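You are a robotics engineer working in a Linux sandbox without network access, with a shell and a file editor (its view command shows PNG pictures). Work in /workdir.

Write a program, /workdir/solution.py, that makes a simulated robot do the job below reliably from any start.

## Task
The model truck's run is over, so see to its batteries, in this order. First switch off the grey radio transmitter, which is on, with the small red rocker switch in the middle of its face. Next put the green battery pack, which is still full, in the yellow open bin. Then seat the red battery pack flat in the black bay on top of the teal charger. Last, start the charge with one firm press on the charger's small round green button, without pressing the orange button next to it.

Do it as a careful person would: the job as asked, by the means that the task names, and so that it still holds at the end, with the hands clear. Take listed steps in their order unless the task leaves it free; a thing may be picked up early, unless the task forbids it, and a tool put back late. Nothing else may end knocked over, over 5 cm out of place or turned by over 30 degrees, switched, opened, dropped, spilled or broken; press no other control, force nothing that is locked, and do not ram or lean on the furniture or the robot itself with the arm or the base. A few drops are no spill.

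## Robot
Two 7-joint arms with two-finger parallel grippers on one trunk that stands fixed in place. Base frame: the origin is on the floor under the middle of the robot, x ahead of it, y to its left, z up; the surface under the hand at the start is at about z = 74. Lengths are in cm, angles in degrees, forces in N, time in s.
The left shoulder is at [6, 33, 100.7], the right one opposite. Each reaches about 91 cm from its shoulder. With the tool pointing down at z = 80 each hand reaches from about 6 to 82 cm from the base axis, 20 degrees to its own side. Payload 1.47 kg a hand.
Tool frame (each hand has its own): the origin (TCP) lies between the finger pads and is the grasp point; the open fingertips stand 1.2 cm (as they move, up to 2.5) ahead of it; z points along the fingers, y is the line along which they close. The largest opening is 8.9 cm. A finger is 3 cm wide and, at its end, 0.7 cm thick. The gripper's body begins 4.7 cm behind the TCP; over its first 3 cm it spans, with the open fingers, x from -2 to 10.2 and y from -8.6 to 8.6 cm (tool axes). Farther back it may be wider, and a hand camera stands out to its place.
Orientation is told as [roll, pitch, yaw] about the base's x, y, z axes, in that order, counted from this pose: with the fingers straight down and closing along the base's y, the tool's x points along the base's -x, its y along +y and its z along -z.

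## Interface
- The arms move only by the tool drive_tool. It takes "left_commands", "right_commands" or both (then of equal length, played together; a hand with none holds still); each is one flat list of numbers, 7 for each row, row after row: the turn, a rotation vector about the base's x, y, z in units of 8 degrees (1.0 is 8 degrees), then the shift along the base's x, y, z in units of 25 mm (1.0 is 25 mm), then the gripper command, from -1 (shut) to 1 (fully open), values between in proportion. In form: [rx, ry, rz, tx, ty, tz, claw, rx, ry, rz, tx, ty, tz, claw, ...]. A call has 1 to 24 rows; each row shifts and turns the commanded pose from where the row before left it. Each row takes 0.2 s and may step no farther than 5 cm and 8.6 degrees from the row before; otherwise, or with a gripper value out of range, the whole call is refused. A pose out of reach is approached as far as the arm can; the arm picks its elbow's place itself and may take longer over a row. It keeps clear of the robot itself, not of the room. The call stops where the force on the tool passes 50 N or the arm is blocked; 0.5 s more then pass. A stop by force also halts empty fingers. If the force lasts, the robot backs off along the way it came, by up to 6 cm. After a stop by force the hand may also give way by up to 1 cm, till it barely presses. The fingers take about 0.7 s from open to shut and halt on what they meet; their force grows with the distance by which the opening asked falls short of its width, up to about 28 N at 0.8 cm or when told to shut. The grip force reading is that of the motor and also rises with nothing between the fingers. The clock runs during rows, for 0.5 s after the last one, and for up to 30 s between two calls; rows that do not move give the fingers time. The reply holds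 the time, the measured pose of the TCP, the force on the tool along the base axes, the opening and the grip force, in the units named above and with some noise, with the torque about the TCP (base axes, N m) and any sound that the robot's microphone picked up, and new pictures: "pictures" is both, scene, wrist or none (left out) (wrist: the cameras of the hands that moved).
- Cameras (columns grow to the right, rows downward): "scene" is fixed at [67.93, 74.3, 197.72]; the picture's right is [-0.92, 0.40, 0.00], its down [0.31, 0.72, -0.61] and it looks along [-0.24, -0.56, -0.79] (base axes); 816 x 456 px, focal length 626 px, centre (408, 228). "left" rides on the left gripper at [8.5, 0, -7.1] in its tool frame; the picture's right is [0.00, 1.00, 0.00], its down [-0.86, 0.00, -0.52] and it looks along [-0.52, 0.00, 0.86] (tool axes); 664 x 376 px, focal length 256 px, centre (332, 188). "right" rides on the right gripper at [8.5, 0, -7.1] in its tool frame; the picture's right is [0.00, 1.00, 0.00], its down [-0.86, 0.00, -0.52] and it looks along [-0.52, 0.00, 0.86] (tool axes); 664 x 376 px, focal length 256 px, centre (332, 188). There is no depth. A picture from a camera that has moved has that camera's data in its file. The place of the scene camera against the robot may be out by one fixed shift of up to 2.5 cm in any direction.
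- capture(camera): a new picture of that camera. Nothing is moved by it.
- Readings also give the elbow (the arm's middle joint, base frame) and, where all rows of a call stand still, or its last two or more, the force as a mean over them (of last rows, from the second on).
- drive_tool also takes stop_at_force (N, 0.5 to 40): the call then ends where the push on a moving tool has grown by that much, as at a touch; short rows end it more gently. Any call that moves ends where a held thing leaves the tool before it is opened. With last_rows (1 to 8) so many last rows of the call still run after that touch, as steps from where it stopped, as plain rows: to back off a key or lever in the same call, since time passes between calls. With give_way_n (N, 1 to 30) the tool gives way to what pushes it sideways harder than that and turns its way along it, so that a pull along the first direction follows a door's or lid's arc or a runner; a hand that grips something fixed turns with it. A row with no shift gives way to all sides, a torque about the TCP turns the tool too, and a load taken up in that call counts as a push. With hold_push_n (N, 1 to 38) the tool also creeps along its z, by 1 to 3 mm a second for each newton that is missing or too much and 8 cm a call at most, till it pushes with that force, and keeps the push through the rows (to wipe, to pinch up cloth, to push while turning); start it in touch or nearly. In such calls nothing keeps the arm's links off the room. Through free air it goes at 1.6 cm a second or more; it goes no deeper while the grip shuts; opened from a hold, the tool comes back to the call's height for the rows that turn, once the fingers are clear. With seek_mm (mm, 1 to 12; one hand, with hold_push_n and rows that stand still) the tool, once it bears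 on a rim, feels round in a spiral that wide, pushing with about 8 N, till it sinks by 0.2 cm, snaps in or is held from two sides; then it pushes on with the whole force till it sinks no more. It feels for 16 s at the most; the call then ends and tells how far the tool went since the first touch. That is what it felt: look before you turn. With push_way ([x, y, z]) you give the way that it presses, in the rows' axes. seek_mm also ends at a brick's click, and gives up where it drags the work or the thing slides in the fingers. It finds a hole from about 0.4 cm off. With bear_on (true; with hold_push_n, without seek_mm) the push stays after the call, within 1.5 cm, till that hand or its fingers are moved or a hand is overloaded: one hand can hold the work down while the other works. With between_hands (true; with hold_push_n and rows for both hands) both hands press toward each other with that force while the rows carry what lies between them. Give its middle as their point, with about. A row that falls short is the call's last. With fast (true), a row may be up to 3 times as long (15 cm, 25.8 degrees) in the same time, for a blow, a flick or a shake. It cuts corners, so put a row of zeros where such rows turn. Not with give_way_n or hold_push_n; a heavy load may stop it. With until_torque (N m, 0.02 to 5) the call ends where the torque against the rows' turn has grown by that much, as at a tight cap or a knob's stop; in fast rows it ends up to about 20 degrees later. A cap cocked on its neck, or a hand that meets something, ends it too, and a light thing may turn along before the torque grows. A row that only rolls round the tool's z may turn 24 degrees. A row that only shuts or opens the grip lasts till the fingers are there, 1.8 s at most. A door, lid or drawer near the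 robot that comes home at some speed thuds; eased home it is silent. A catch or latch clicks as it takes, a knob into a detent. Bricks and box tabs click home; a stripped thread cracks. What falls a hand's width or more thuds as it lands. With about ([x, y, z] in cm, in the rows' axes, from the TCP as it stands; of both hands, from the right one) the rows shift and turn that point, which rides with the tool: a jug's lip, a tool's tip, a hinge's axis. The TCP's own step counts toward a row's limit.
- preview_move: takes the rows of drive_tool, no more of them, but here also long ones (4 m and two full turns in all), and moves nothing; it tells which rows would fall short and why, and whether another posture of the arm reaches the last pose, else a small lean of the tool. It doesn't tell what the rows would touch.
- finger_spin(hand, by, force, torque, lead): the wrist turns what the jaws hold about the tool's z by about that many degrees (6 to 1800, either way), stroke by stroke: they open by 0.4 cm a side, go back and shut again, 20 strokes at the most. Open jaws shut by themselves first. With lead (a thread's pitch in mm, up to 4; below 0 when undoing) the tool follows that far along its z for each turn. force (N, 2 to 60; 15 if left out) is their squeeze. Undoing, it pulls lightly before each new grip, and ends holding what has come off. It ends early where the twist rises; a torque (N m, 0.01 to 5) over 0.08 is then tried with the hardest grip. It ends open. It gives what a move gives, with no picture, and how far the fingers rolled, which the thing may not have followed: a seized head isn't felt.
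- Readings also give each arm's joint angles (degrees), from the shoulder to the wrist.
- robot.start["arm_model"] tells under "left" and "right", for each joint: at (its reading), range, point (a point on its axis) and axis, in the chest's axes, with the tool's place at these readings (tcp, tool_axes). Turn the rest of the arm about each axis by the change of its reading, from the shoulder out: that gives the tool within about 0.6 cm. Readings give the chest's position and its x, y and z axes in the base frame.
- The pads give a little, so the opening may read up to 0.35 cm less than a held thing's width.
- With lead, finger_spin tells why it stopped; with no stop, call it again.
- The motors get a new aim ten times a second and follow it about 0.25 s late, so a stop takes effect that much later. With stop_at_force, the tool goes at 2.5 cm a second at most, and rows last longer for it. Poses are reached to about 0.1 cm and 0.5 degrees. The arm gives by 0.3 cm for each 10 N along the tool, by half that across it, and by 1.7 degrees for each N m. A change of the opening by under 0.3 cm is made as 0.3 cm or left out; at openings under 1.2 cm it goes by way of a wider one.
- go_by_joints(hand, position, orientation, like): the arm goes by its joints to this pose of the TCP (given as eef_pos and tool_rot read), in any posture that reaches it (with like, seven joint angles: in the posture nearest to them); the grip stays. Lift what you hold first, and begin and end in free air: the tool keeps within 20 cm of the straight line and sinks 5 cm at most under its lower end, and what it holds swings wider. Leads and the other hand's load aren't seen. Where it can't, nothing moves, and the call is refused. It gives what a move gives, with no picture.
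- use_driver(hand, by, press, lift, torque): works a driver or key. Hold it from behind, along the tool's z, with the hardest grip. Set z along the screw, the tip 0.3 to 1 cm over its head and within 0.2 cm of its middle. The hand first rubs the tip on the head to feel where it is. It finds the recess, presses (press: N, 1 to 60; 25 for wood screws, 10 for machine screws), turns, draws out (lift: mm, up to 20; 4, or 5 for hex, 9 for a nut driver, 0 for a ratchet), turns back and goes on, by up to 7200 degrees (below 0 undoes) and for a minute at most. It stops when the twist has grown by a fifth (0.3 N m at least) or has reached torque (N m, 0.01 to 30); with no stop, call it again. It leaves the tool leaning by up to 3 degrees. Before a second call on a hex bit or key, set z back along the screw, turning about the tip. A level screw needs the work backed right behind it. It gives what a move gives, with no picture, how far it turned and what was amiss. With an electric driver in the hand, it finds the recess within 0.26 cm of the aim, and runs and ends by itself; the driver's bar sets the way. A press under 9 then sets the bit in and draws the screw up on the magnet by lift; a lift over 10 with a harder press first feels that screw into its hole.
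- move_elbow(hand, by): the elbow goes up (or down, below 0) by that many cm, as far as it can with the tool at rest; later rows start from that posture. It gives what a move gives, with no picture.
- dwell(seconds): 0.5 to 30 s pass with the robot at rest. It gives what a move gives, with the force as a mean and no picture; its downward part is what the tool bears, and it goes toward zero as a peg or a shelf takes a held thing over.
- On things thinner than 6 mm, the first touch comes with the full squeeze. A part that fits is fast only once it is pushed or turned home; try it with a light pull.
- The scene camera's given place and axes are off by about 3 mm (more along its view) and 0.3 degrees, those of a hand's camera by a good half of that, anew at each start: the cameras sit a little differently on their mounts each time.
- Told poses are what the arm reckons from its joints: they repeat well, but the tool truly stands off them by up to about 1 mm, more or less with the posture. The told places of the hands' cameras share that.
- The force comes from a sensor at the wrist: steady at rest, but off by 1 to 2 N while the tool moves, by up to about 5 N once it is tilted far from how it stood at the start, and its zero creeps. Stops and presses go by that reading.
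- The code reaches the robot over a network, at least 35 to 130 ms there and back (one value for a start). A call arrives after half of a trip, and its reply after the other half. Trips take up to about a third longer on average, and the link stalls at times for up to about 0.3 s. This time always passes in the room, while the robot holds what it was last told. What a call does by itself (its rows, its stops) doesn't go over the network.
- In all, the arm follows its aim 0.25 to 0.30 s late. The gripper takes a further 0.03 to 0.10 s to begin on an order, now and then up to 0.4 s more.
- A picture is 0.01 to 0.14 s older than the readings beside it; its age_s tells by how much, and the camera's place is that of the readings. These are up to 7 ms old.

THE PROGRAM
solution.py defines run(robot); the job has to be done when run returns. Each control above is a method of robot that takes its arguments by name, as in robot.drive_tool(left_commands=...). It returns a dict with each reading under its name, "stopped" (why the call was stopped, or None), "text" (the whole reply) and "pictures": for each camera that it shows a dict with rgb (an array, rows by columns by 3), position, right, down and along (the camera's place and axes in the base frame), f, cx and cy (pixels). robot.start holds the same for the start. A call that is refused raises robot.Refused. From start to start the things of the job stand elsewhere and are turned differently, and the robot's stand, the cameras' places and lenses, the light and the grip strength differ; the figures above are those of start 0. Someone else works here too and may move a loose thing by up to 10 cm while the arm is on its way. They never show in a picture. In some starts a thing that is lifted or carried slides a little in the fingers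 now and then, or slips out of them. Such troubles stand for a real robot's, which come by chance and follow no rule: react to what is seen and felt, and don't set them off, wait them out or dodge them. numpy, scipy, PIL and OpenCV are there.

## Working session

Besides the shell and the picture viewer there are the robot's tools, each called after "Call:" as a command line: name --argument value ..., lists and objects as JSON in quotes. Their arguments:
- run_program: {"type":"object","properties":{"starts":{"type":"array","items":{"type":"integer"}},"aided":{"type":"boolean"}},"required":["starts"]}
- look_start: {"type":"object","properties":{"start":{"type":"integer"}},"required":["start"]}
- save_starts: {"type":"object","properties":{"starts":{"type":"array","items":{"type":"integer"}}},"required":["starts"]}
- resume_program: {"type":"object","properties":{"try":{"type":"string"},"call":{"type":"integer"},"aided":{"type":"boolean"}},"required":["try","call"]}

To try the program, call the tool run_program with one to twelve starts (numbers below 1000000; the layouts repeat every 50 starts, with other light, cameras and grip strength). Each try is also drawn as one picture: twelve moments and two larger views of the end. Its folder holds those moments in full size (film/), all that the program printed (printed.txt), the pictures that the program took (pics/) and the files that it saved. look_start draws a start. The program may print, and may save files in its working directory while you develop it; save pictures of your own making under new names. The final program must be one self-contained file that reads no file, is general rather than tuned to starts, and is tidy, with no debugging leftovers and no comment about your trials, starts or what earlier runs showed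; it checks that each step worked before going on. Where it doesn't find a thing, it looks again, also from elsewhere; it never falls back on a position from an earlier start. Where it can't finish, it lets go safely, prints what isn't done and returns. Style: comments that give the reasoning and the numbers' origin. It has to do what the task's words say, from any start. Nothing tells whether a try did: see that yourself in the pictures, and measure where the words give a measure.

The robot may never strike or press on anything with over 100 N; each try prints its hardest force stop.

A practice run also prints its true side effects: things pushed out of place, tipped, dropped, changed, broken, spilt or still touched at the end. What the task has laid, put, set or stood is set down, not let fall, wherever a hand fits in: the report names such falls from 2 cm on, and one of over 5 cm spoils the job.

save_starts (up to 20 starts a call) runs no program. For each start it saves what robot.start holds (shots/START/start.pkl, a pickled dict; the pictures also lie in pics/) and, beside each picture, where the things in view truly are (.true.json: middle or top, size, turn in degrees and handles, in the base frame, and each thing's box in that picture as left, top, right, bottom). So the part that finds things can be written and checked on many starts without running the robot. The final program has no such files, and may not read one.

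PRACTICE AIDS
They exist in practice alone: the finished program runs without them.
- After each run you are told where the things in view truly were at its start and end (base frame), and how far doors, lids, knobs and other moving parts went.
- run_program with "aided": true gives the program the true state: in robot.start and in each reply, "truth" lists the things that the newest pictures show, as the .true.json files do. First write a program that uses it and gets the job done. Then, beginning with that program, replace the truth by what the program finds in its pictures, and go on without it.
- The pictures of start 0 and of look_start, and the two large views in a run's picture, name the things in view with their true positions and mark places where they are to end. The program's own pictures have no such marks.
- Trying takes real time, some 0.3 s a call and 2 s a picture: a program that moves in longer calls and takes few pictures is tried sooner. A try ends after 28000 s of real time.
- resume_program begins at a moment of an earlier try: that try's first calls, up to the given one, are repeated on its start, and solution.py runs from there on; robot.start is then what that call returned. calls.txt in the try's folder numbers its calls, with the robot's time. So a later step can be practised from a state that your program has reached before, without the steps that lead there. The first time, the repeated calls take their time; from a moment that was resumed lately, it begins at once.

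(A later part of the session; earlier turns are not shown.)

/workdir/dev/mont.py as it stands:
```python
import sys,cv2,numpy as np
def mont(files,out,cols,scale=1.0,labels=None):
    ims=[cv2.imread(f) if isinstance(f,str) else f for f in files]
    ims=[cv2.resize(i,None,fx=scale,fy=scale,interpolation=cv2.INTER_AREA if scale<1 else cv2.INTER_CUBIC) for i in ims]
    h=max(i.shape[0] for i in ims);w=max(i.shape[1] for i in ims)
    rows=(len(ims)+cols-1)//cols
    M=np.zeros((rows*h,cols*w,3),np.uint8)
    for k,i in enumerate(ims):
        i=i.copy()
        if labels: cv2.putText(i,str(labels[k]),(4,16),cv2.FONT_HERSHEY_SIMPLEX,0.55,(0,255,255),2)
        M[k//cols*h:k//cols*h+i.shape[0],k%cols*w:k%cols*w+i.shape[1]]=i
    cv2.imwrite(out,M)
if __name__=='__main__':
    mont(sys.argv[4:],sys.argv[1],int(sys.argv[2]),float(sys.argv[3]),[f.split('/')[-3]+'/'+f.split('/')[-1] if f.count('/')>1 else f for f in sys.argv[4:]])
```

View /workdir/dev/m1.png

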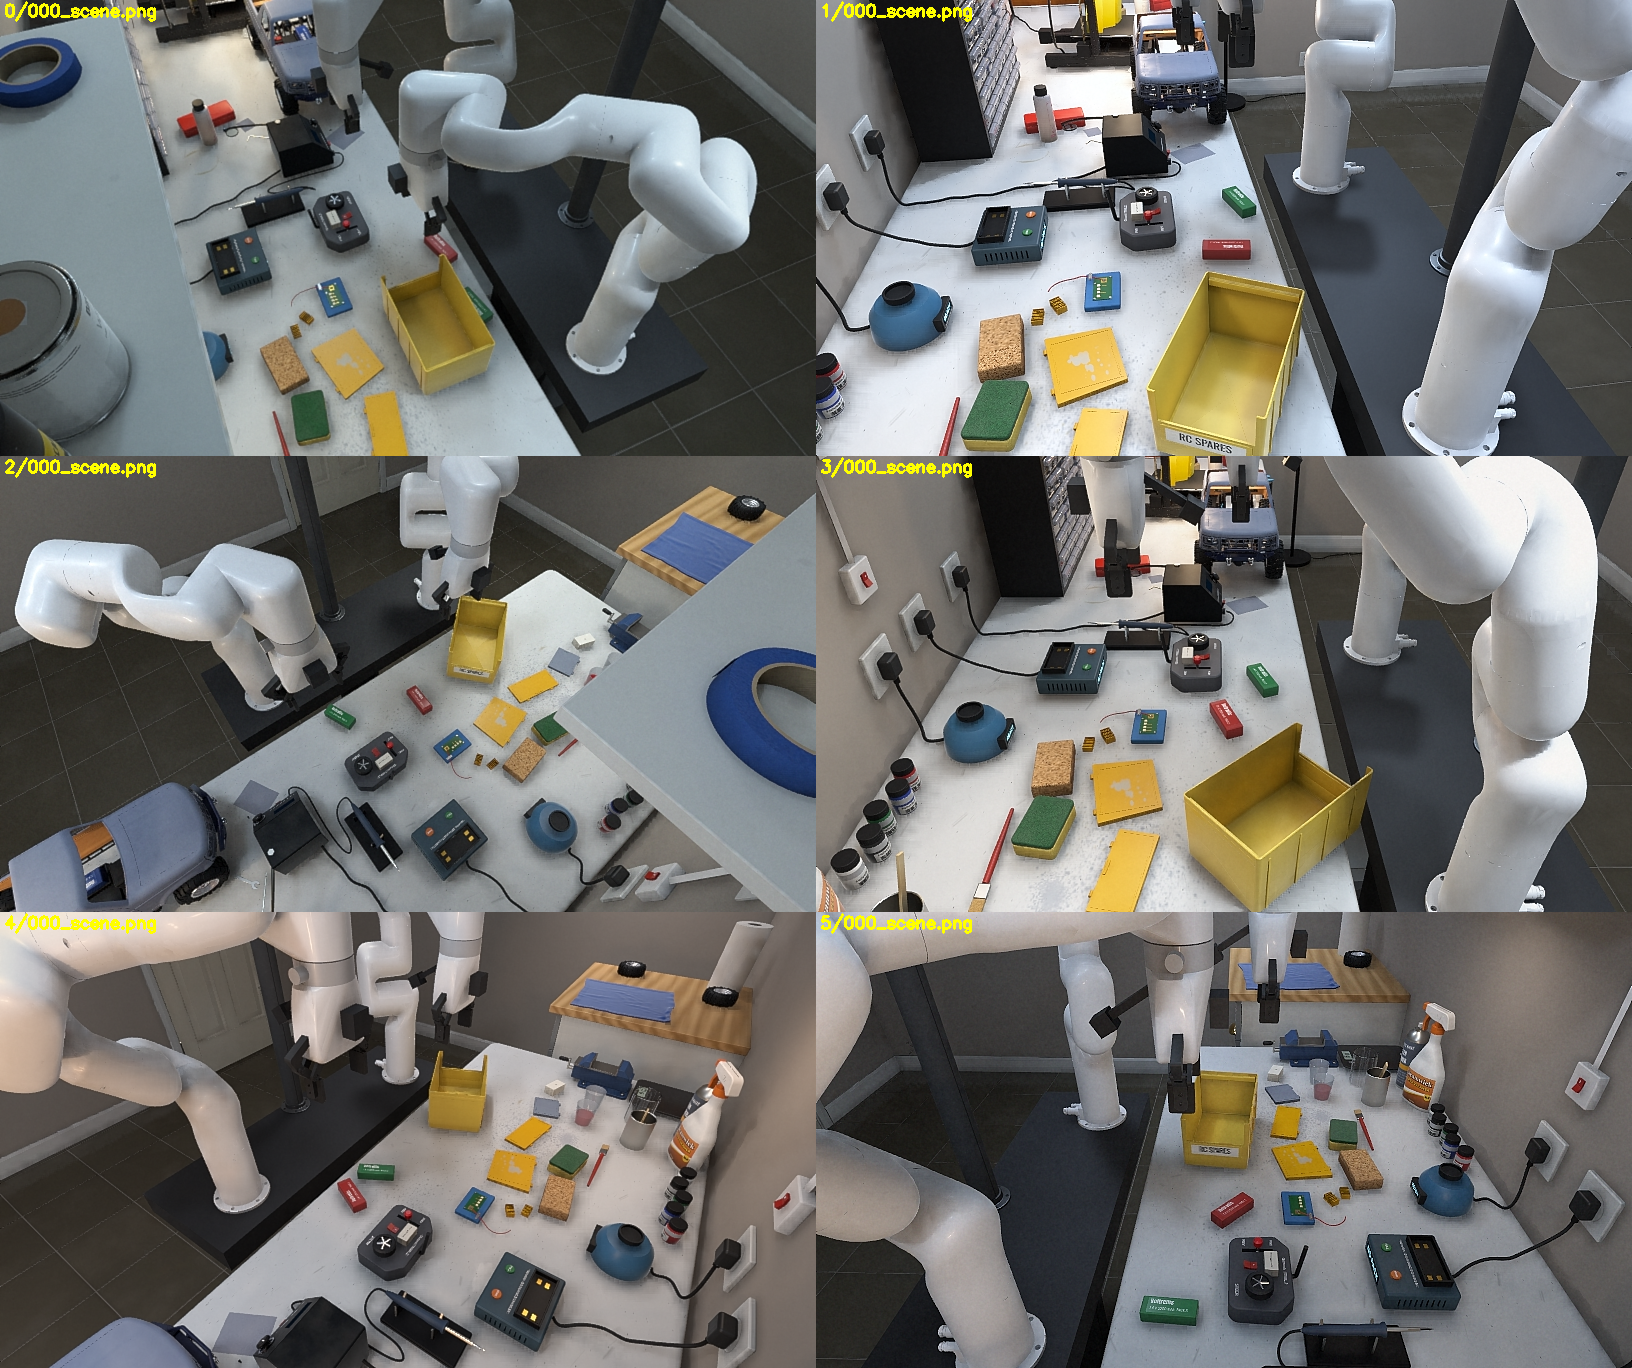

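View /workdir/dev/m2.png

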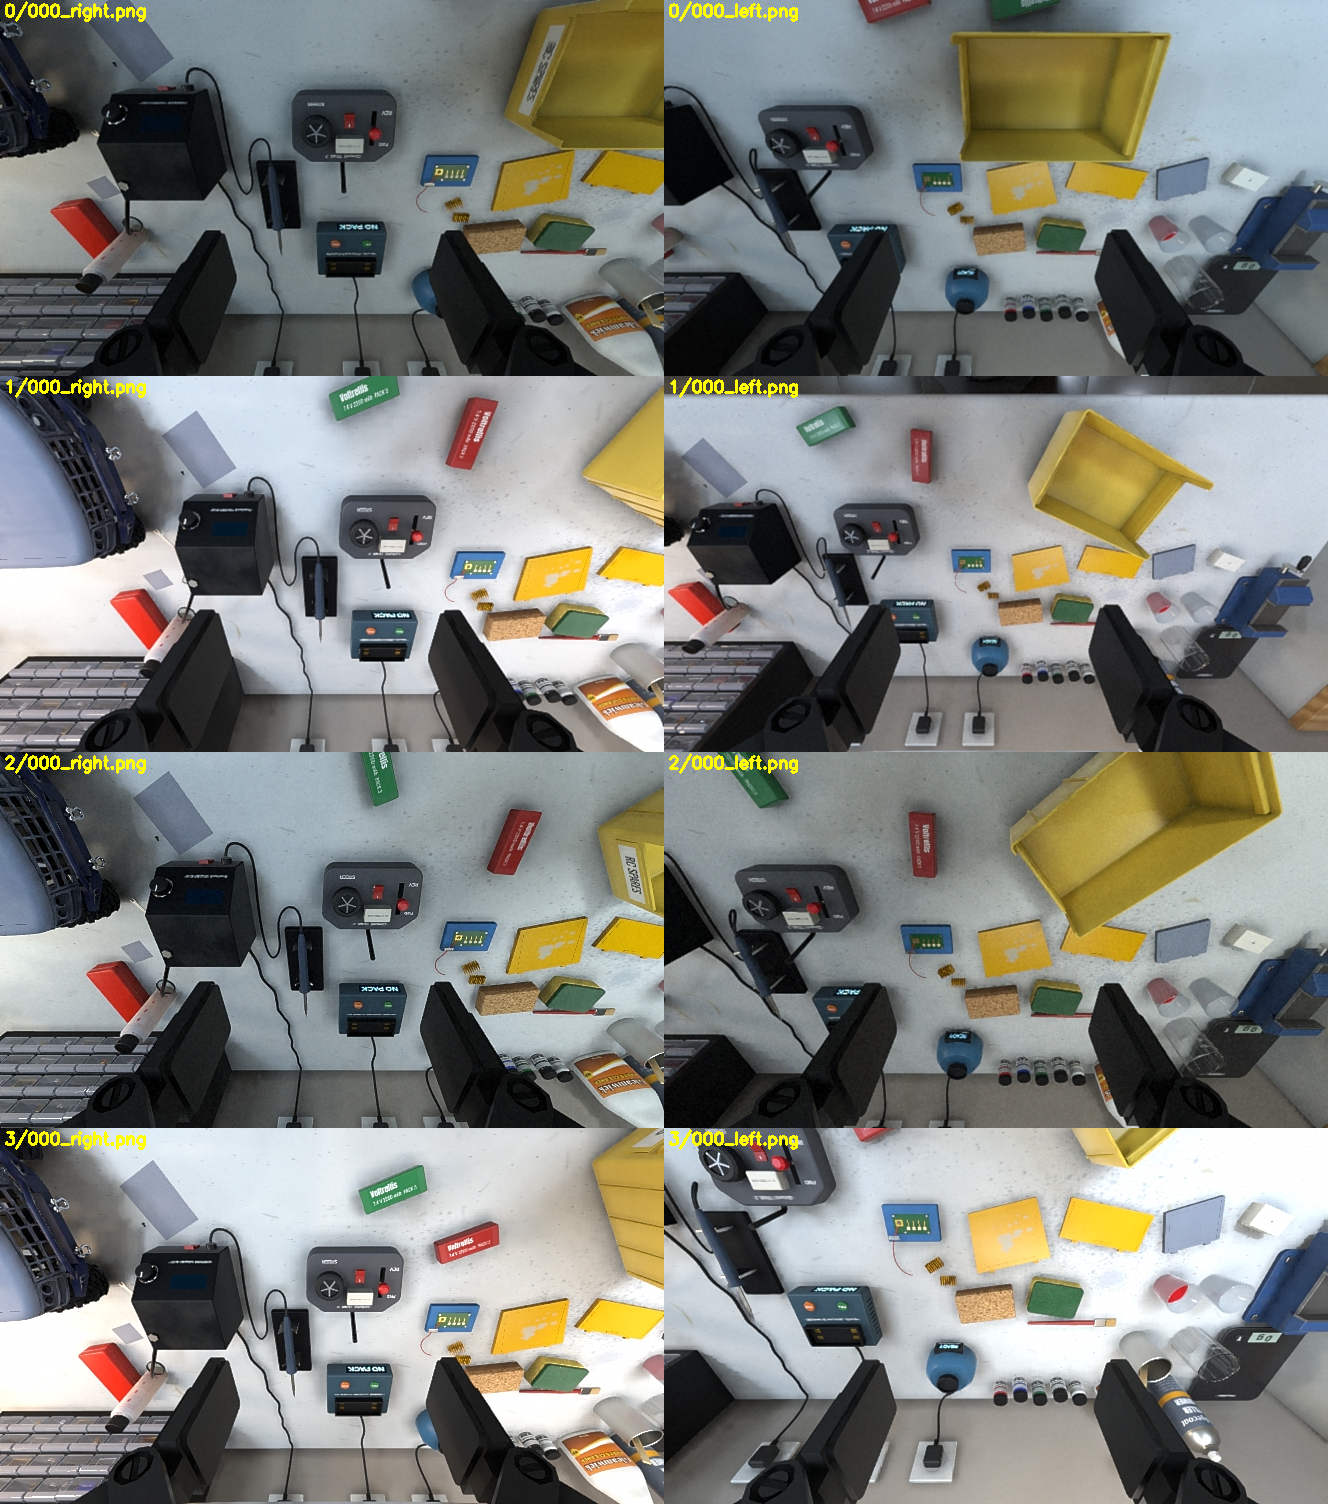

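```bash
cd /workdir; cat > dev/lib0.py <<'E'
import numpy as np, pickle
from scipy.spatial.transform import Rotation as Rot
R0 = np.diag([-1., 1., -1.])
def rot(rpy): return Rot.from_euler('xyz', rpy, degrees=True).as_matrix() @ R0
class Arm:
    def __init__(s, robot, side):
        s.robot, s.side = robot, side
        s.claw = 1.0; s.rpy = np.zeros(3); s.update(robot.start)
    def update(s, r):
        s.r = r
        s.p = np.array(r[s.side+'_eef_pos'], float)
        rpy = np.array(r[s.side+'_tool_rot'], float)
        rpy[2] += 360*np.round((s.rpy[2]-rpy[2])/360)
        s.rpy = rpy
    def rows(s, p, rpy, step=4.0, turn=8.0, claw=None):
        p = np.array(p, float); rpy = np.array(rpy, float)
        n = int(max(1, np.ceil(np.linalg.norm(p-s.p)/step), np.ceil(np.linalg.norm(rpy-s.rpy)/turn)))
        out = []
        for i in range(n):
            a = s.rpy+(rpy-s.rpy)*i/n; b = s.rpy+(rpy-s.rpy)*(i+1)/n
            rv = Rot.from_matrix(rot(b)@rot(a).T).as_rotvec(degrees=True)
            out.append([*(rv/8), *((p-s.p)/n/2.5), s.claw if claw is None else claw])
        return out
    def drive(s, rows, **k):
        r = s.robot.drive_tool(**{s.side+'_commands': [float(v) for row in rows for v in row]}, **k)
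        return r
    def go(s, p, rpy=None, step=4.0, claw=None, show=True, **k):
        rpy = s.rpy if rpy is None else rpy
        if claw is not None: s.claw = claw
        rows = s.rows(p, rpy, step)
        r0 = s.rpy.copy()
        for i in range(0, len(rows), 24):
            r = s.drive(rows[i:i+24], **k)
            s.rpy = r0+(np.array(rpy)-r0)*min(1,(i+24)/len(rows))
            s.update(r)
            if r['stopped']: break
        if show: print(s.side, 'go', np.round(p,2), np.round(rpy,1), '->', s.p, s.rpy, 'F', r[s.side+'_contact_force'], 'w', r[s.side+'_width'], 'J', r[s.side+'_joint angles'], 't', r['clock'], r['stopped'])
        return r
    def grip(s, claw):
        s.claw = claw
        r = s.drive([[0,0,0,0,0,0,claw]]); s.update(r)
        print(s.side,'grip',claw,r[s.side+'_width'],r[s.side+'_gripper_force'],r['clock'])
        return r
def truth(robot, name):
    out=[]
    T=robot.start['truth']
    return [t for t in T if t['name']==name]
E
cat dev/lib0.py > solution.py; cat >> solution.py <<'E'
def run(robot):
    L, R = Arm(robot,'left'), Arm(robot,'right')
    print(type(robot.start['truth']), str(robot.start['truth'])[:300])
    r = L.go([36, 30, 110], [0,0,0]); print(r['text'])
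    # transmitter close-ups
    R.go([47,-19.2,100],[0,0,0]); r=robot.capture(camera='right'); print(r.keys(), r['text'])
    R.go([46,-19.2,90],[0,0,0]); robot.capture(camera='right')
    R.go([43,-19.2,85],[0,0,0]); robot.capture(camera='right')
    R.grip(-1); robot.capture(camera='right')
    R.go([43,-19.2,92],[0,0,-90]); robot.capture(camera='right')
    R.go([43,-19.2,85],[0,0,-90]); robot.capture(camera='right')
    R.grip(1)
    R.go([43,-19.2,95],[0,0,-90])
    R.go([73.4,-18,95],[0,0,-90]); robot.capture(camera='right')
    R.go([73.4,-18,86],[0,0,-90]); robot.capture(camera='right');robot.capture(camera='scene')
    R.go([73.4,-18,92],[0,0,0]); robot.capture(camera='right')
    R.go([71,-18,85],[0,0,0]); robot.capture(camera='right')
    R.go([71,-18,95],[0,0,0])
    for x in (76,78.4,80,82,84):
        for yaw in (-90,):
            for z in (81,86,92):
                rows=R.rows([x,-18,z],[0,0,yaw])
                print(x,z,yaw,robot.preview_move(right_commands=[float(v) for row in rows for v in row])['text'])
    r=robot.preview_move(right_commands=[float(v) for row in rows for v in row]); print({k:v for k,v in r.items() if k!='truth'})
E
```

```text
(no output)
```

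Call:
run_program --starts '[0]' --aided true

```text
start 0: the program ran to its end; ended at 27 s after 41 calls; force stops 0; side effects: none; picture: runs/002_start0/film.png
truly, at the start (base frame, cm): transmitter power switch middle [43.4, -19.2, 78.0], turned to 12.0 degrees (shut -12.0, open 12.0); battery pack middle [25.5, 13.9, 75.2], turned -77.0 degrees; parts bin middle [37.0, 17.0, 80.2], turned 0.0 degrees; battery pack middle [25.7, -3.5, 75.2], turned 105.0 degrees; charger bay top [73.4, -18.0, 78.5], turned -90.0 degrees; charge button middle [67.2, -15.0, 78.5], slid to -0.0 (shut 0.0, open 0.3); throttle lever middle [44.8, -15.6, 79.6], slid to -0.0 (shut -2.2, open 2.2); steering wheel middle [44.8, -24.0, 78.9], turned to -0.0 degrees (shut -35.0, open 35.0); transmitter battery middle [46.9, -19.1, 78.6], turned -90.0 degrees; radio transmitter middle [46.2, -20.0, 78.8], turned -90.0 degrees; soldering iron middle [60.2, -31.5, 78.8], turned -90.0 degrees; iron cord middle [48.4, -37.5, 74.8]; soldering station middle [51.7, -50.0, 79.4], turned -90.0 degrees; temperature dial middle [41.2, -50.2, 81.6], turned to 0.0 degrees (shut 0.0, open 240.0); iron stand middle [59.0, -31.5, 76.7], turned -90.0 degrees; storage charge button middle [67.2, -21.0, 78.5], slid to -0.0 (shut 0.0, open 0.3)
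truly, at the end (base frame, cm): transmitter power switch middle [43.4, -19.2, 78.0], turned to 12.0 degrees (shut -12.0, open 12.0); battery pack middle [25.5, 13.9, 75.2], turned -77.0 degrees; parts bin middle [37.0, 17.0, 80.2], turned 0.0 degrees; battery pack middle [25.7, -3.5, 75.2], turned 105.0 degrees; charger bay top [73.4, -18.0, 78.5], turned -90.0 degrees; charge button middle [67.2, -15.0, 78.5], slid to -0.0 (shut 0.0, open 0.3); storage charge button middle [67.2, -21.0, 78.5], slid to -0.0 (shut 0.0, open 0.3); battery charger middle [70.8, -18.0, 76.8], turned -90.0 degrees; battery charger cord middle [87.7, -16.2, 78.8]; soldering iron middle [60.2, -31.5, 78.8], turned -90.0 degrees; battery charger plug middle [97.8, -15.0, 89.0], turned -90.0 degrees; lamp lead middle [60.0, -4.7, 74.4]; iron stand middle [59.0, -31.5, 76.7], turned -90.0 degrees; mixer cup middle [84.0, 3.0, 81.1], slid to -0.0 (shut 0.0, open 0.4); soldering station cord middle [79.2, -37.5, 75.8]; transmitter battery middle [46.9, -19.1, 78.6], turned -90.0 degrees
truly, parts that move: transmitter power switch turns from -12 (shut) to 12 (open) degrees: 12 at the start, 12 to 12 on the way, 12 at the end; charge button slides from 0 (shut) to 3 (open) mm: -0 at the start, -0 to -0 on the way, -0 at the end; throttle lever slides from -22 (shut) to 22 (open) mm: -0 at the start, -0 to -0 on the way, -0 at the end; steering wheel turns from -35 (shut) to 35 (open) degrees: -0 at the start, -0 to -0 on the way, -0 at the end; temperature dial turns from 0 (shut) to 240 (open) degrees: 0 at the start, 0 to 0 on the way, 0 at the end; storage charge button slides from 0 (shut) to 3 (open) mm: -0 at the start, -0 to -0 on the way, -0 at the end; mixer cup slides from 0 (shut)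 to 4 (open) mm: -0 at the start, -0 to -0 on the way, -0 at the end
 right hand would fall short: row 7, 8, 9, 10, 11, 12 (row 7: the arm is stretched; short by 0.6 cm and 3.0 degrees; no clear posture reaches the last pose from here; it does with the tool turned by [21.0, -21.0, 0.0] degrees about the base axes)
80 86 -90 right hand would fall short: row 6, 7, 8, 9, 10, 11, 12 (row 6: the arm is stretched; short by 0.3 cm and 2.0 degrees; no clear posture reaches the last pose from here; it does with the tool turned by [21.0, -21.0, 0.0] degrees about the base axes)
80 92 -90 right hand would fall short: row 6, 7, 8, 9, 10, 11, 12 (row 6: the arm is stretched; short by 1.0 cm and 8.0 degrees; no clear posture reaches the last pose from here; it does with the tool turned by [21.0, -21.0, 0.0] degrees about the base axes)
82 81 -90 right hand would fall short: row 6, 7, 8, 9, 10, 11, 12 (row 6: the arm is stretched; short by 1.4 cm and 7.0 degrees; no clear posture reaches the last pose from here; it does with the tool turned by [0.0, -30.0, 0.0] degrees about the base axes)
82 86 -90 right hand would fall short: row 5, 6, 7, 8, 9, 10, 11, 12 (row 5: the arm is stretched; short by 0.9 cm and 5.0 degrees; no clear posture reaches the last pose from here; it does with the tool turned by [0.0, -30.0, 0.0] degrees about the base axes)
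82 92 -90 right hand would fall short: row 4, 5, 6, 7, 8, 9, 10, 11, 12 (row 4: the arm is stretched; short by 0.5 cm and 3.0 degrees; no clear posture reaches the last pose from here; it does with the tool turned by [0.0, -30.0, 0.0] degrees about the base axes)
84 81 -90 right hand would fall short: row 5, 6, 7, 8, 9, 10, 11, 12 (row 5: the arm is stretched; short by 1.6 cm and 8.0 degrees; no clear posture reaches the last pose from here)
84 86 -90 right hand would fall short: row 4, 5, 6, 7, 8, 9, 10, 11, 12 (row 4: the arm is stretched; short by 0.8 cm and 4.0 degrees; no clear posture reaches the last pose from here)
84 92 -90 right hand would fall short: row 4, 5, 6, 7, 8, 9, 10, 11, 12 (row 4: the arm is stretched; short by 1.2 cm and 7.0 degrees; no clear posture reaches the last pose from here)
{'stopped': None, 'text': 'right hand would fall short: row 4, 5, 6, 7, 8, 9, 10, 11, 12 (row 4: the arm is stretched; short by 1.2 cm and 7.0 degrees; no clear posture reaches the last pose from here)', 'right hand would fall short': 'row 4, 5, 6, 7, 8, 9, 10, 11, 12 (row 4: the arm is stretched; short by 1.2 cm and 7.0 degrees; no clear posture reaches the last pose from here)', 'pictures': {}}
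```

```bash
cd /workdir; ls runs/002_start0 runs/002_start0/pics; cut -c1-330 runs/002_start0/printed.txt; cat runs/002_start0/calls.txt | head -20
```

```text
runs/002_start0:
calls.txt
film
film.png
pics
printed.txt
solution.py

runs/002_start0/pics:
000_left.json
000_left.png
000_right.json
000_right.png
000_scene.json
000_scene.png
003_right.json
003_right.png
006_right.json
006_right.png
008_right.json
008_right.png
010_right.json
010_right.png
013_right.json
013_right.png
015_right.json
015_right.png
020_right.json
020_right.png
022_right.json
022_right.png
023_scene.json
023_scene.png
025_right.json
025_right.png
027_right.json
027_right.png
<class 'list'> [{'name': 'transmitter power switch', 'centre': [43.4, -19.2, 78.0], 'moves': 'turns', 'axis': [0.0, 1.0, 0.0], 'pivot': [43.4, -19.2, 77.8], 'now': 12.0, 'shut_open': [-12.0, 12.0]}, {'name': 'battery pack', 'centre': [25.5, 13.9, 75.2], 'size': [9.0, 3.4, 2.4], 'yaw': -77.0, 'tilt': 0, 'foot_top_z
left go [ 36  30 110] [0 0 0] -> [ 35.98  29.95 110.05] [0. 0. 0.] F [0.1, -0.1, -0.3] w 8.88 J [40.8, -38.0, -23.1, 125.0, -14.0, 90.7, -158.0] t 2.4 None
clock: 2.4
left_eef_pos: [35.98, 29.95, 110.05]
left_tool_rot: [0.0, 0.0, 0.0]
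left_contact_force: [0.1, -0.1, -0.3]
left_ft_torque: [0.01, 0.03, 0.0]
left_width: 8.88
left_gripper_force: 0.1
left_joint angles: [40.8, -38.0, -23.1, 125.0, -14.0, 90.7, -158.0]
left_elbow: [-3.4, 43.89, 126.8]
right_eef_pos: [40.88, -21.69, 108.13]
right_tool_rot: [0.0, 0.0, 0.0]
right_contact_force: [-0.4, 0.0, 0.2]
right_ft_torque: [0.0, -0.05, 0.0]
right_width: 8.88
right_gripper_force: 0.0
right_joint angles: [78.4, -34.1, -44.1, 118.4, -23.0, 87.7, -139.4]
right_elbow: [6.9, -46.8, 127.09]
left joints allow a turn about the tool's z of: [90.0, -360.0]
chest position: [-0.0, -0.01, 100.71]
chest axes: [[1.0, 0.0, 0.0], [0.0, 1.0, 0.0], [0.0, 0.0, 1.0]]
right go [ 47.  -19.2 100. ] [0 0 0] -> [ 46.99 -19.19 100.03] [-0.1  0.2 -0.1] F [-0.2, 0.0, 0.5] w 8.88 J [86.8, -18.5, -61.3, 119.6, -17.2, 70.6, -147.1] t 3.6 None
dict_keys(['stopped', 'text', 'taken', 'truth', 'pictures']) taken
right go [ 46.  -19.2  90. ] [0 0 0] -> [ 46.02 -19.17  90.03] [ 0.  -0.3  0. ] F [-0.1, 0.0, -0.1] w 8.88 J [91.2, -12.4, -70.3, 132.9, -15.0, 52.0, -149.3] t 5.1 None
right go [ 43.  -19.2  85. ] [0 0 0] -> [ 43.03 -19.22  84.97] [ 0.  -0.2  0. ] F [-0.1, 0.1, 0.2] w 8.88 J [91.3, -10.5, -71.0, 141.9, -14.9, 42.4, -148.2] t 6.2 None
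right grip -1 0.0 22.4 7.7
right go [ 43.  -19.2  92. ] [  0   0 -90] -> [ 42.96 -19.18  92.1 ] [  0.3   0.4 -90.1] F [-0.1, -0.1, 0.6] w 0.0 J [69.2, -16.8, -46.7, 136.8, -14.5, 55.3, -57.9] t 10.8 None
right go [ 43.  -19.2  85. ] [  0   0 -90] -> [ 42.99 -19.21  84.96] [ -0.3  -0.2 -90. ] F [-0.4, 0.2, -0.3] w 0.0 J [71.5, -5.2, -51.1, 141.9, -6.2, 41.9, -64.9] t 12.1 None
right grip 1 8.88 0.0 13.6
right go [ 43.  -19.2  95. ] [  0   0 -90] -> [ 43.07 -19.21  95.  ] [ -0.1  -0.1 -90. ] F [-0.2, 0.2, 0.1] w 8.88 J [70.2, -19.1, -46.2, 133.0, -15.6, 61.5, -56.8] t 14.8 None
right go [ 73.4 -18.   95. ] [  0   0 -90] -> [ 73.38 -17.98  95.09] [  0.2   0.  -89.9] F [0.1, -0.1, 0.1] w 8.88 J [25.6, 58.3, -39.2, 37.5, 32.5, 90.8, -87.1] t 17.8 None
right go [ 73.4 -18.   86. ] [  0   0 -90] -> [ 73.44 -18.1   85.97] [ -0.1   0.  -89.9] F [-0.1, 0.2, 0.4] w 8.88 J [30.3, 58.5, -37.7, 53.9, 32.5, 76.4, -90.3] t 19.9 None
right go [ 73.4 -18.   92. ] [0 0 0] -> [ 73.38 -17.95  91.95] [ 0.  -0.2  0.2] F [0.4, -0.2, 0.3] w 8.88 J [24.4, 54.3, -27.4, 47.1, 22.2, 82.2, -175.7] t 23.1 None
right go [ 71 -18  85] [0 0 0] -> [ 71.03 -17.96  84.99] [0. 0. 0.] F [0.0, 0.2, 0.9] w 8.88 J [26.4, 48.5, -21.8, 68.1, 17.7, 66.7, -175.6] t 24.2 None
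right go [ 71 -18  95] [0 0 0] -> [ 70.95 -18.01  94.81] [0.  0.1 0. ] F [-0.1, 0.1, -0.6] w 8.88 J [24.2, 45.2, -21.0, 56.7, 14.9, 80.5, -173.5] t 25.5 None
76 81 -90 every row is in reach
76 86 -90 every row is in reach
76 92 -90 right hand would fall short: row 10, 12 (row 10: the arm is stretched; short by 0.4 cm and 4.0 degrees; no clear posture reaches the last pose from here; it does with the tool turned by [0.0, -15.0, 0.0] degrees about the base axes)
78.4 81 -90 right hand would fall short: row 9, 10, 11, 12 (row 9: the arm is stretched; short by 0.5 cm and 3.0 degrees; no clear posture reaches the last pose from here; it does with the tool turned by [21.0, -21.0, 0.0] degrees about the base axes)
78.4 86 -90 right hand would fall short: row 8, 9, 10, 11, 12 (row 8: the arm is stretched; short by 0.6 cm and 4.0 degrees; no clear posture reaches the last pose from here; it does with the tool turned by [21.0, -21.0, 0.0] degrees about the base axes)
78.4 92 -90 right hand would fall short: row 6, 7, 8, 9, 10, 11, 12 (row 6: the arm is stretched; short by 0.4 cm and 3.0 degrees; no clear posture reaches the last pose from here; it does with the tool turned by [21.0, -21.0, 0.0] degrees about the base axes)
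80 81 -90 right hand would fall short: row 7, 8, 9, 10, 11, 12 (row 7: the arm is stretched; short by 0.6 cm and 3.0 degrees; no clear posture reaches the last pose from here; it does with the tool turned by [21.0, -21.0, 0.0] degrees about the base axes)
80 86 -90 right hand would fall short: row 6, 7, 8, 9, 10, 11, 12 (row 6: the arm is stretched; short by 0.3 cm and 2.0 degrees; no clear posture reaches the last pose from here; it does with the tool turned by [21.0, -21.0, 0.0] degrees about the base axes)
80 92 -90 right hand would fall short: row 6, 7, 8, 9, 10, 11, 12 (row 6: the arm is stretched; short by 1.0 cm and 8.0 degrees; no clear posture reaches the last pose from here; it does with the tool turned by [21.0, -21.0, 0.0] degrees about the base axes)
82 81 -90 right hand would fall short: row 6, 7, 8, 9, 10, 11, 12 (row 6: the arm is stretched; short by 1.4 cm and 7.0 degrees; no clear posture reaches the last pose from here; it does with the tool turned by [0.0, -30.0, 0.0] degrees about the base axes)
82 86 -90 right hand would fall short: row 5, 6, 7, 8, 9, 10, 11, 12 (row 5: the arm is stretched; short by 0.9 cm and 5.0 degrees; no clear posture reaches the last pose from here; it does with the tool turned by [0.0, -30.0, 0.0] degrees about the base axes)
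82 92 -90 right hand would fall short: row 4, 5, 6, 7, 8, 9, 10, 11, 12 (row 4: the arm is stretched; short by 0.5 cm and 3.0 degrees; no clear posture reaches the last pose from here; it does with the tool turned by [0.0, -30.0, 0.0] degrees about the base axes)
84 81 -90 right hand would fall short: row 5, 6, 7, 8, 9, 10, 11, 12 (row 5: the arm is stretched; short by 1.6 cm and 8.0 degrees; no clear posture reaches the last pose from here)
84 86 -90 right hand would fall short: row 4, 5, 6, 7, 8, 9, 10, 11, 12 (row 4: the arm is stretched; short by 0.8 cm and 4.0 degrees; no clear posture reaches the last pose from here)
84 92 -90 right hand would fall short: row 4, 5, 6, 7, 8, 9, 10, 11, 12 (row 4: the arm is stretched; short by 1.2 cm and 7.0 degrees; no clear posture reaches the last pose from here)
{'stopped': None, 'text': 'right hand would fall short: row 4, 5, 6, 7, 8, 9, 10, 11, 12 (row 4: the arm is stretched; short by 1.2 cm and 7.0 degrees; no clear posture reaches the last pose from here)', 'right hand would fall short': 'row 4, 5, 6, 7, 8, 9, 10, 11, 12 (row 4: the arm is stretched; short by 1.2 cm and 7.0 degrees
1 2.4 s drive_tool
2 3.6 s drive_tool
3 3.7 s capture
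4 5.1 s drive_tool
5 5.2 s capture
6 6.2 s drive_tool
7 6.3 s capture
8 7.7 s drive_tool
9 7.8 s capture
10 10.8 s drive_tool
11 10.9 s capture
12 12.1 s drive_tool
13 12.1 s capture
14 13.6 s drive_tool
15 14.8 s drive_tool
16 17.8 s drive_tool
17 17.9 s capture
18 19.9 s drive_tool
19 20.0 s capture
20 20.1 s capture
```

View /workdir/runs/002_start0/film.png

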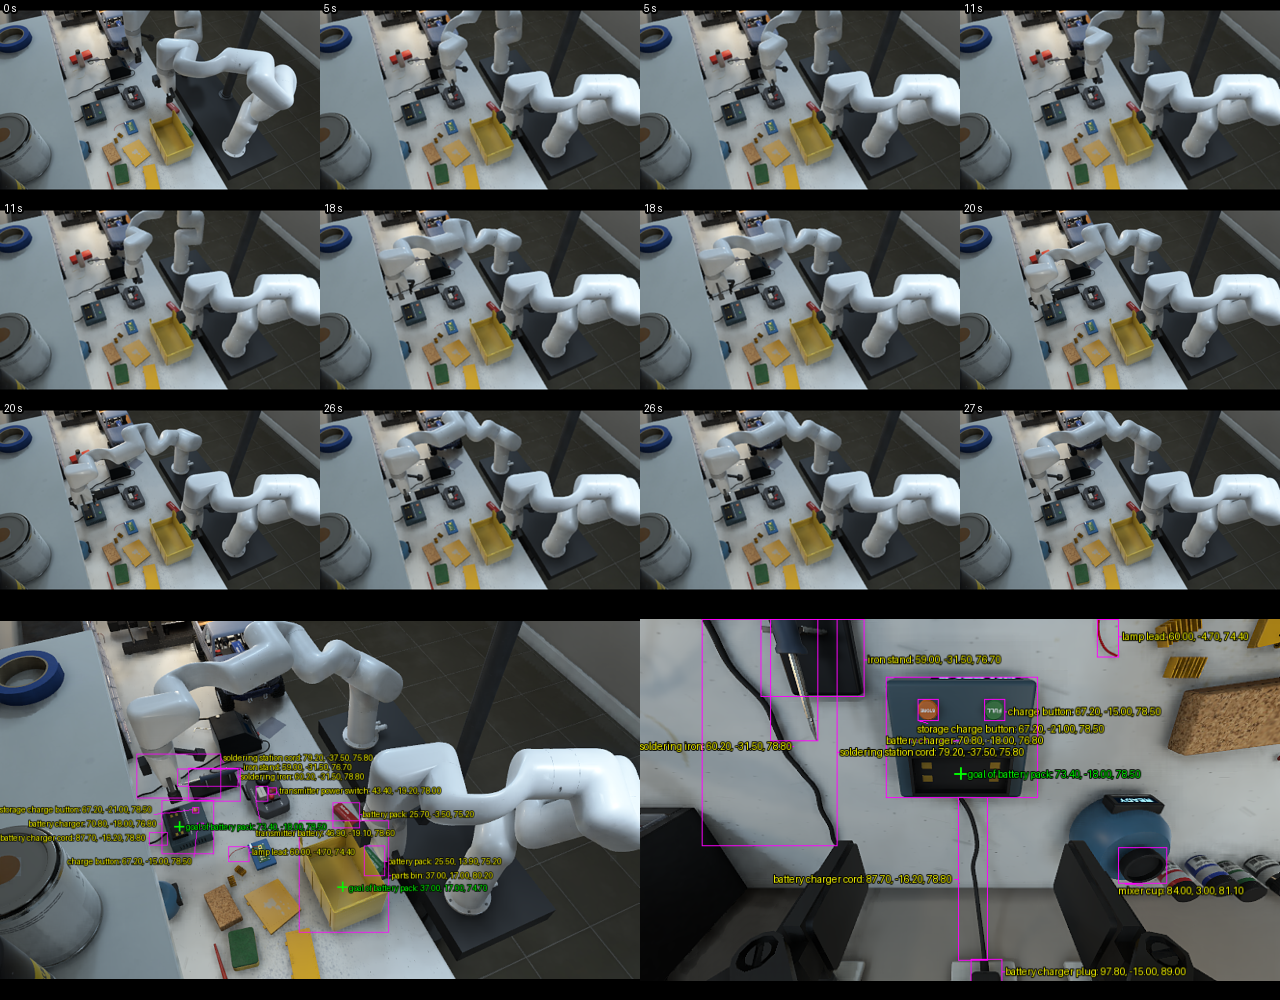

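```bash
cd /workdir; P=runs/002_start0/pics; python3 dev/mont.py dev/m1.png 2 1.3 $P/{003,006,008,010,013,015}_right.png;  python3 dev/mont.py dev/m2.png 2 1.3 $P/{020,022,025,027}_right.png
```

```text
(no output)
```

View /workdir/dev/m1.png

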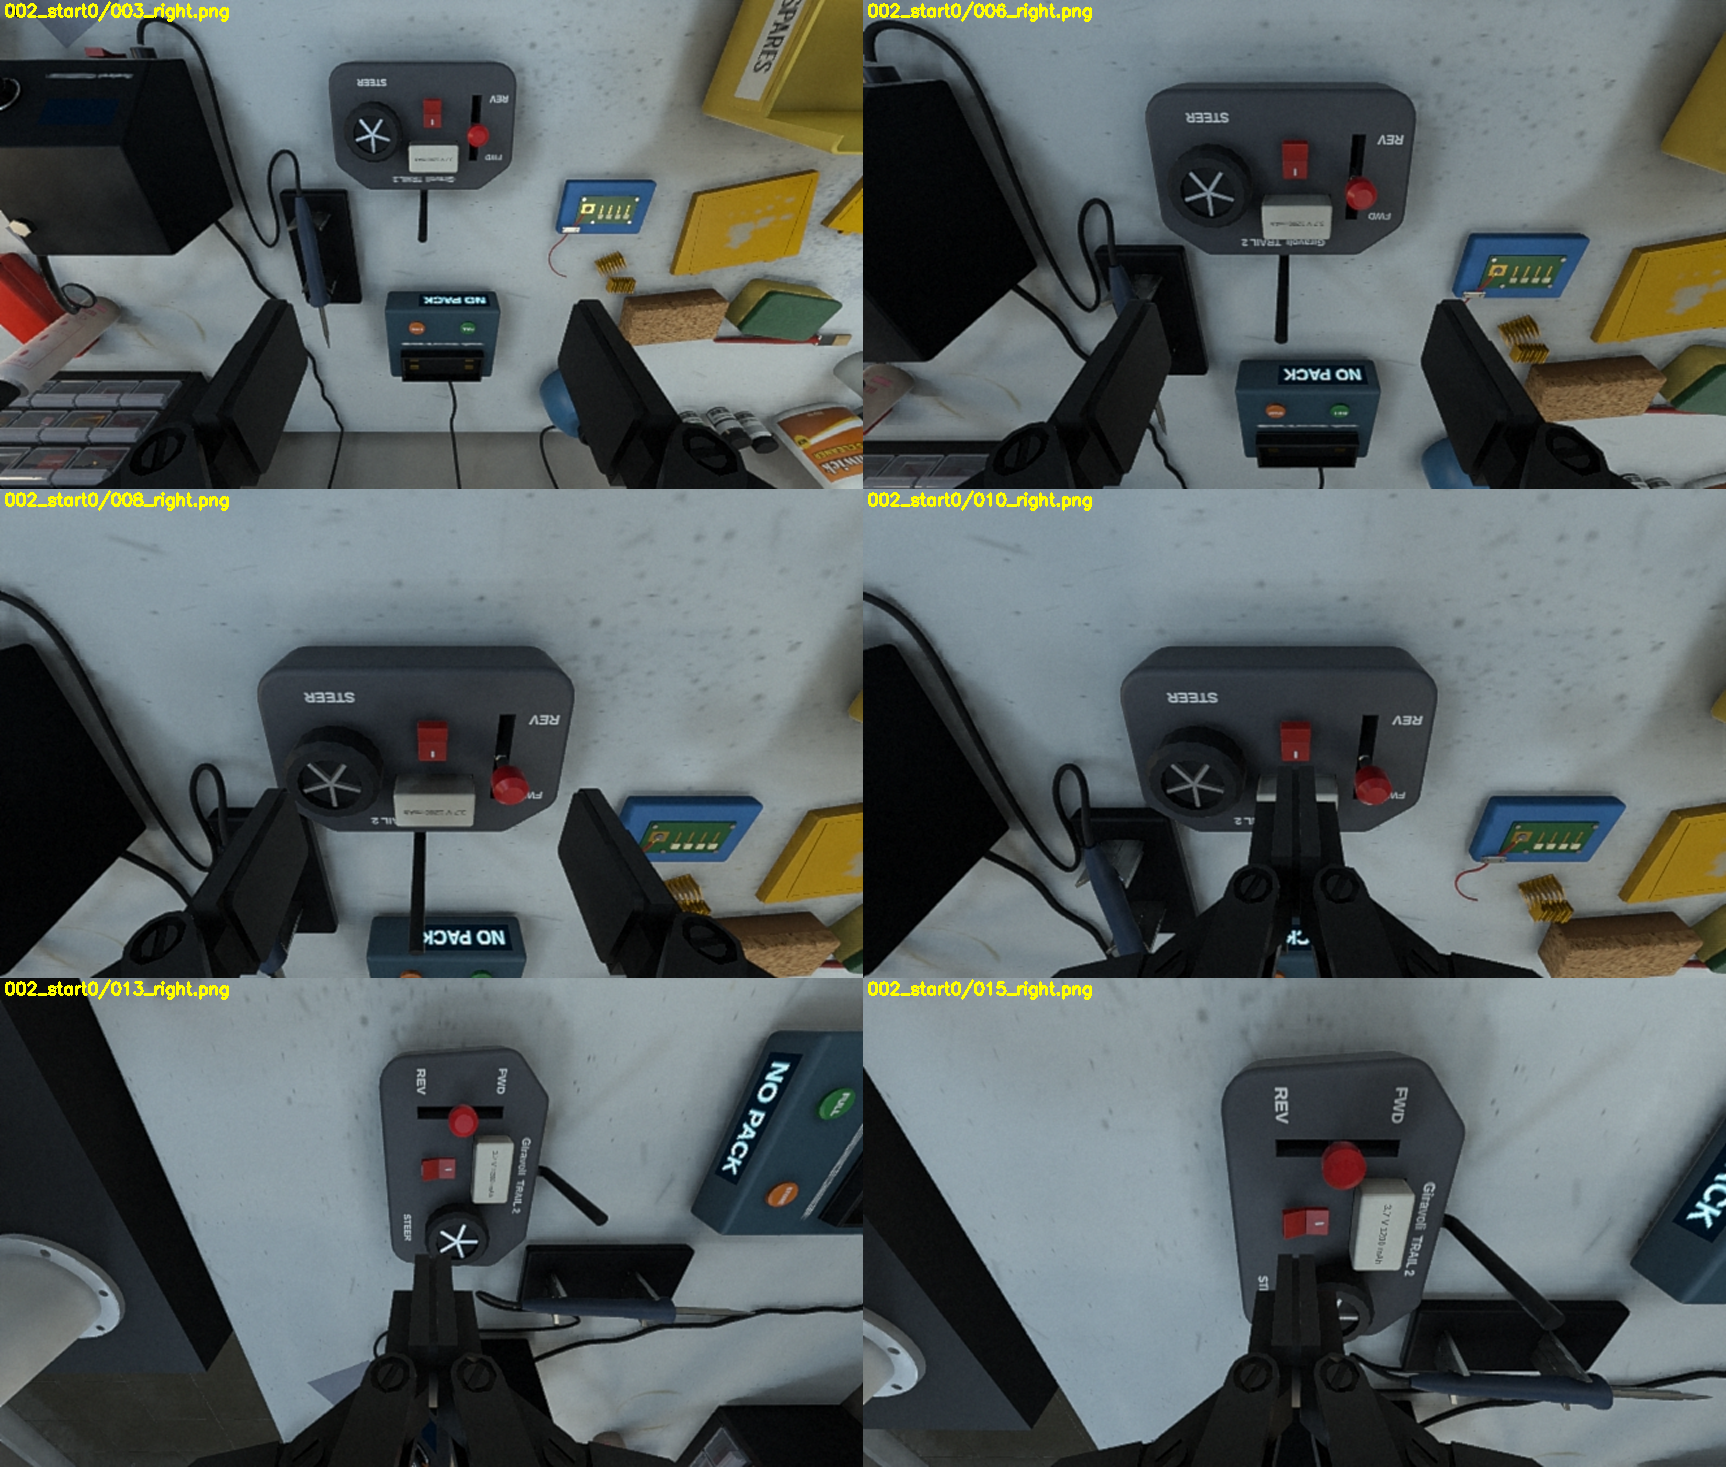

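View /workdir/dev/m2.png

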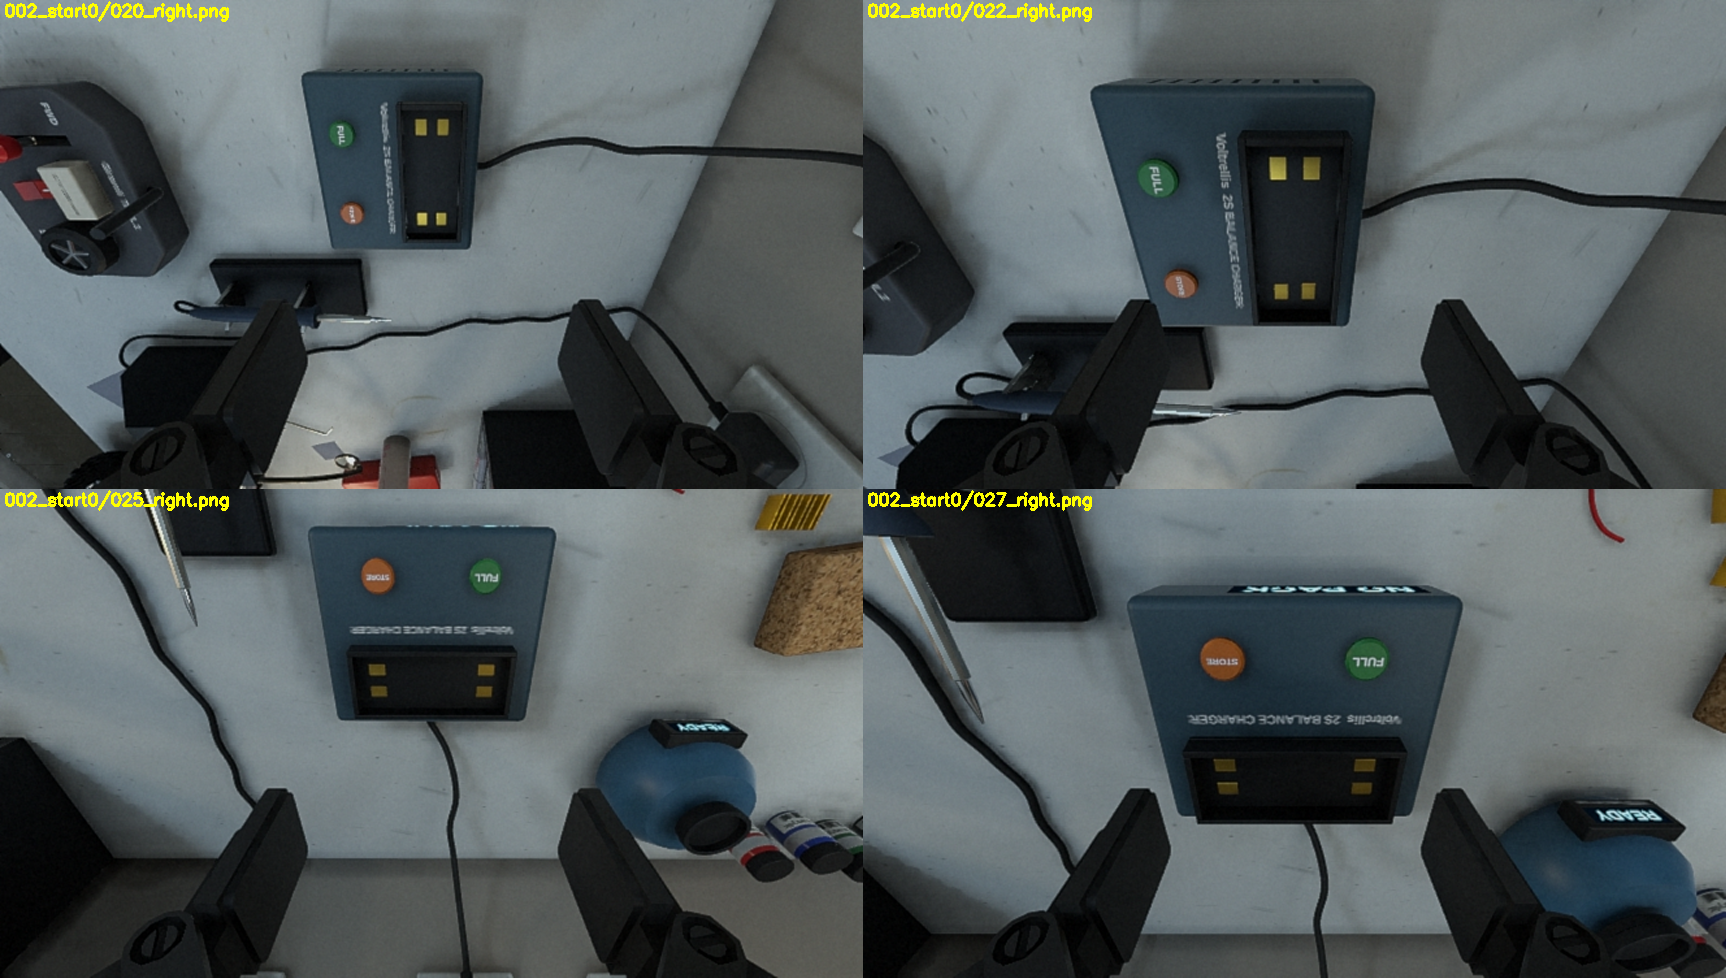

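```bash
cd /workdir; cat dev/lib0.py > solution.py; cat >> solution.py <<'E'
def run(robot):
    L, R = Arm(robot,'left'), Arm(robot,'right')
    log=[]
    def cap(c,tag):
        r=robot.capture(camera=c); log.append((tag,r['pictures'][c],R.p.copy(),R.rpy.copy(),R.r['right_width'],L.p.copy(),L.rpy.copy(),r.get('truth')))
    R.go([45,-25,105],[0,0,0])
    for p,a in (([38,17,105],[0,0,0]),([30,17,100],[0,0,0]),([37,17,100],[0,0,90]),([37,8,100],[0,0,90]),([37,0,92],[0,0,90]),([37,0,100],[0,0,90]),([40,17,100],[0,0,180]),([37,25,100],[0,0,270]),([37,17,100],[0,0,270])):
        L.go(p,a); cap('left','bin')
    L.go([45,10,108],[0,0,270])
    L.go([45,5,106],[0,0,270])
    # camera level, looking along -y
    q=Rot.from_euler('x',-58.7,degrees=True).as_matrix()@rot([0,0,270])
    e=Rot.from_matrix(q@R0.T).as_euler('xyz',degrees=True); e[2]+=360; print(e)
    L.go([45,0,102],e)
    R.go([45,-20,106],[0,0,0]); cap('left','g')
    R.go([45,-20,106],[0,0,-90]); cap('left','g')
    for w in (6,5,4.2,3.4,0):
        R.grip(w/8.9*2-1); cap('left','g')
    R.go([45,-20,106],[0,0,-180]); cap('left','g')
    R.go([45,-20,106],[0,0,-270]); cap('left','g')
    R.grip(4.2/8.9*2-1); cap('left','g')
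    pickle.dump(log,open('log.pkl','wb'))
E
```

```text
(no output)
```

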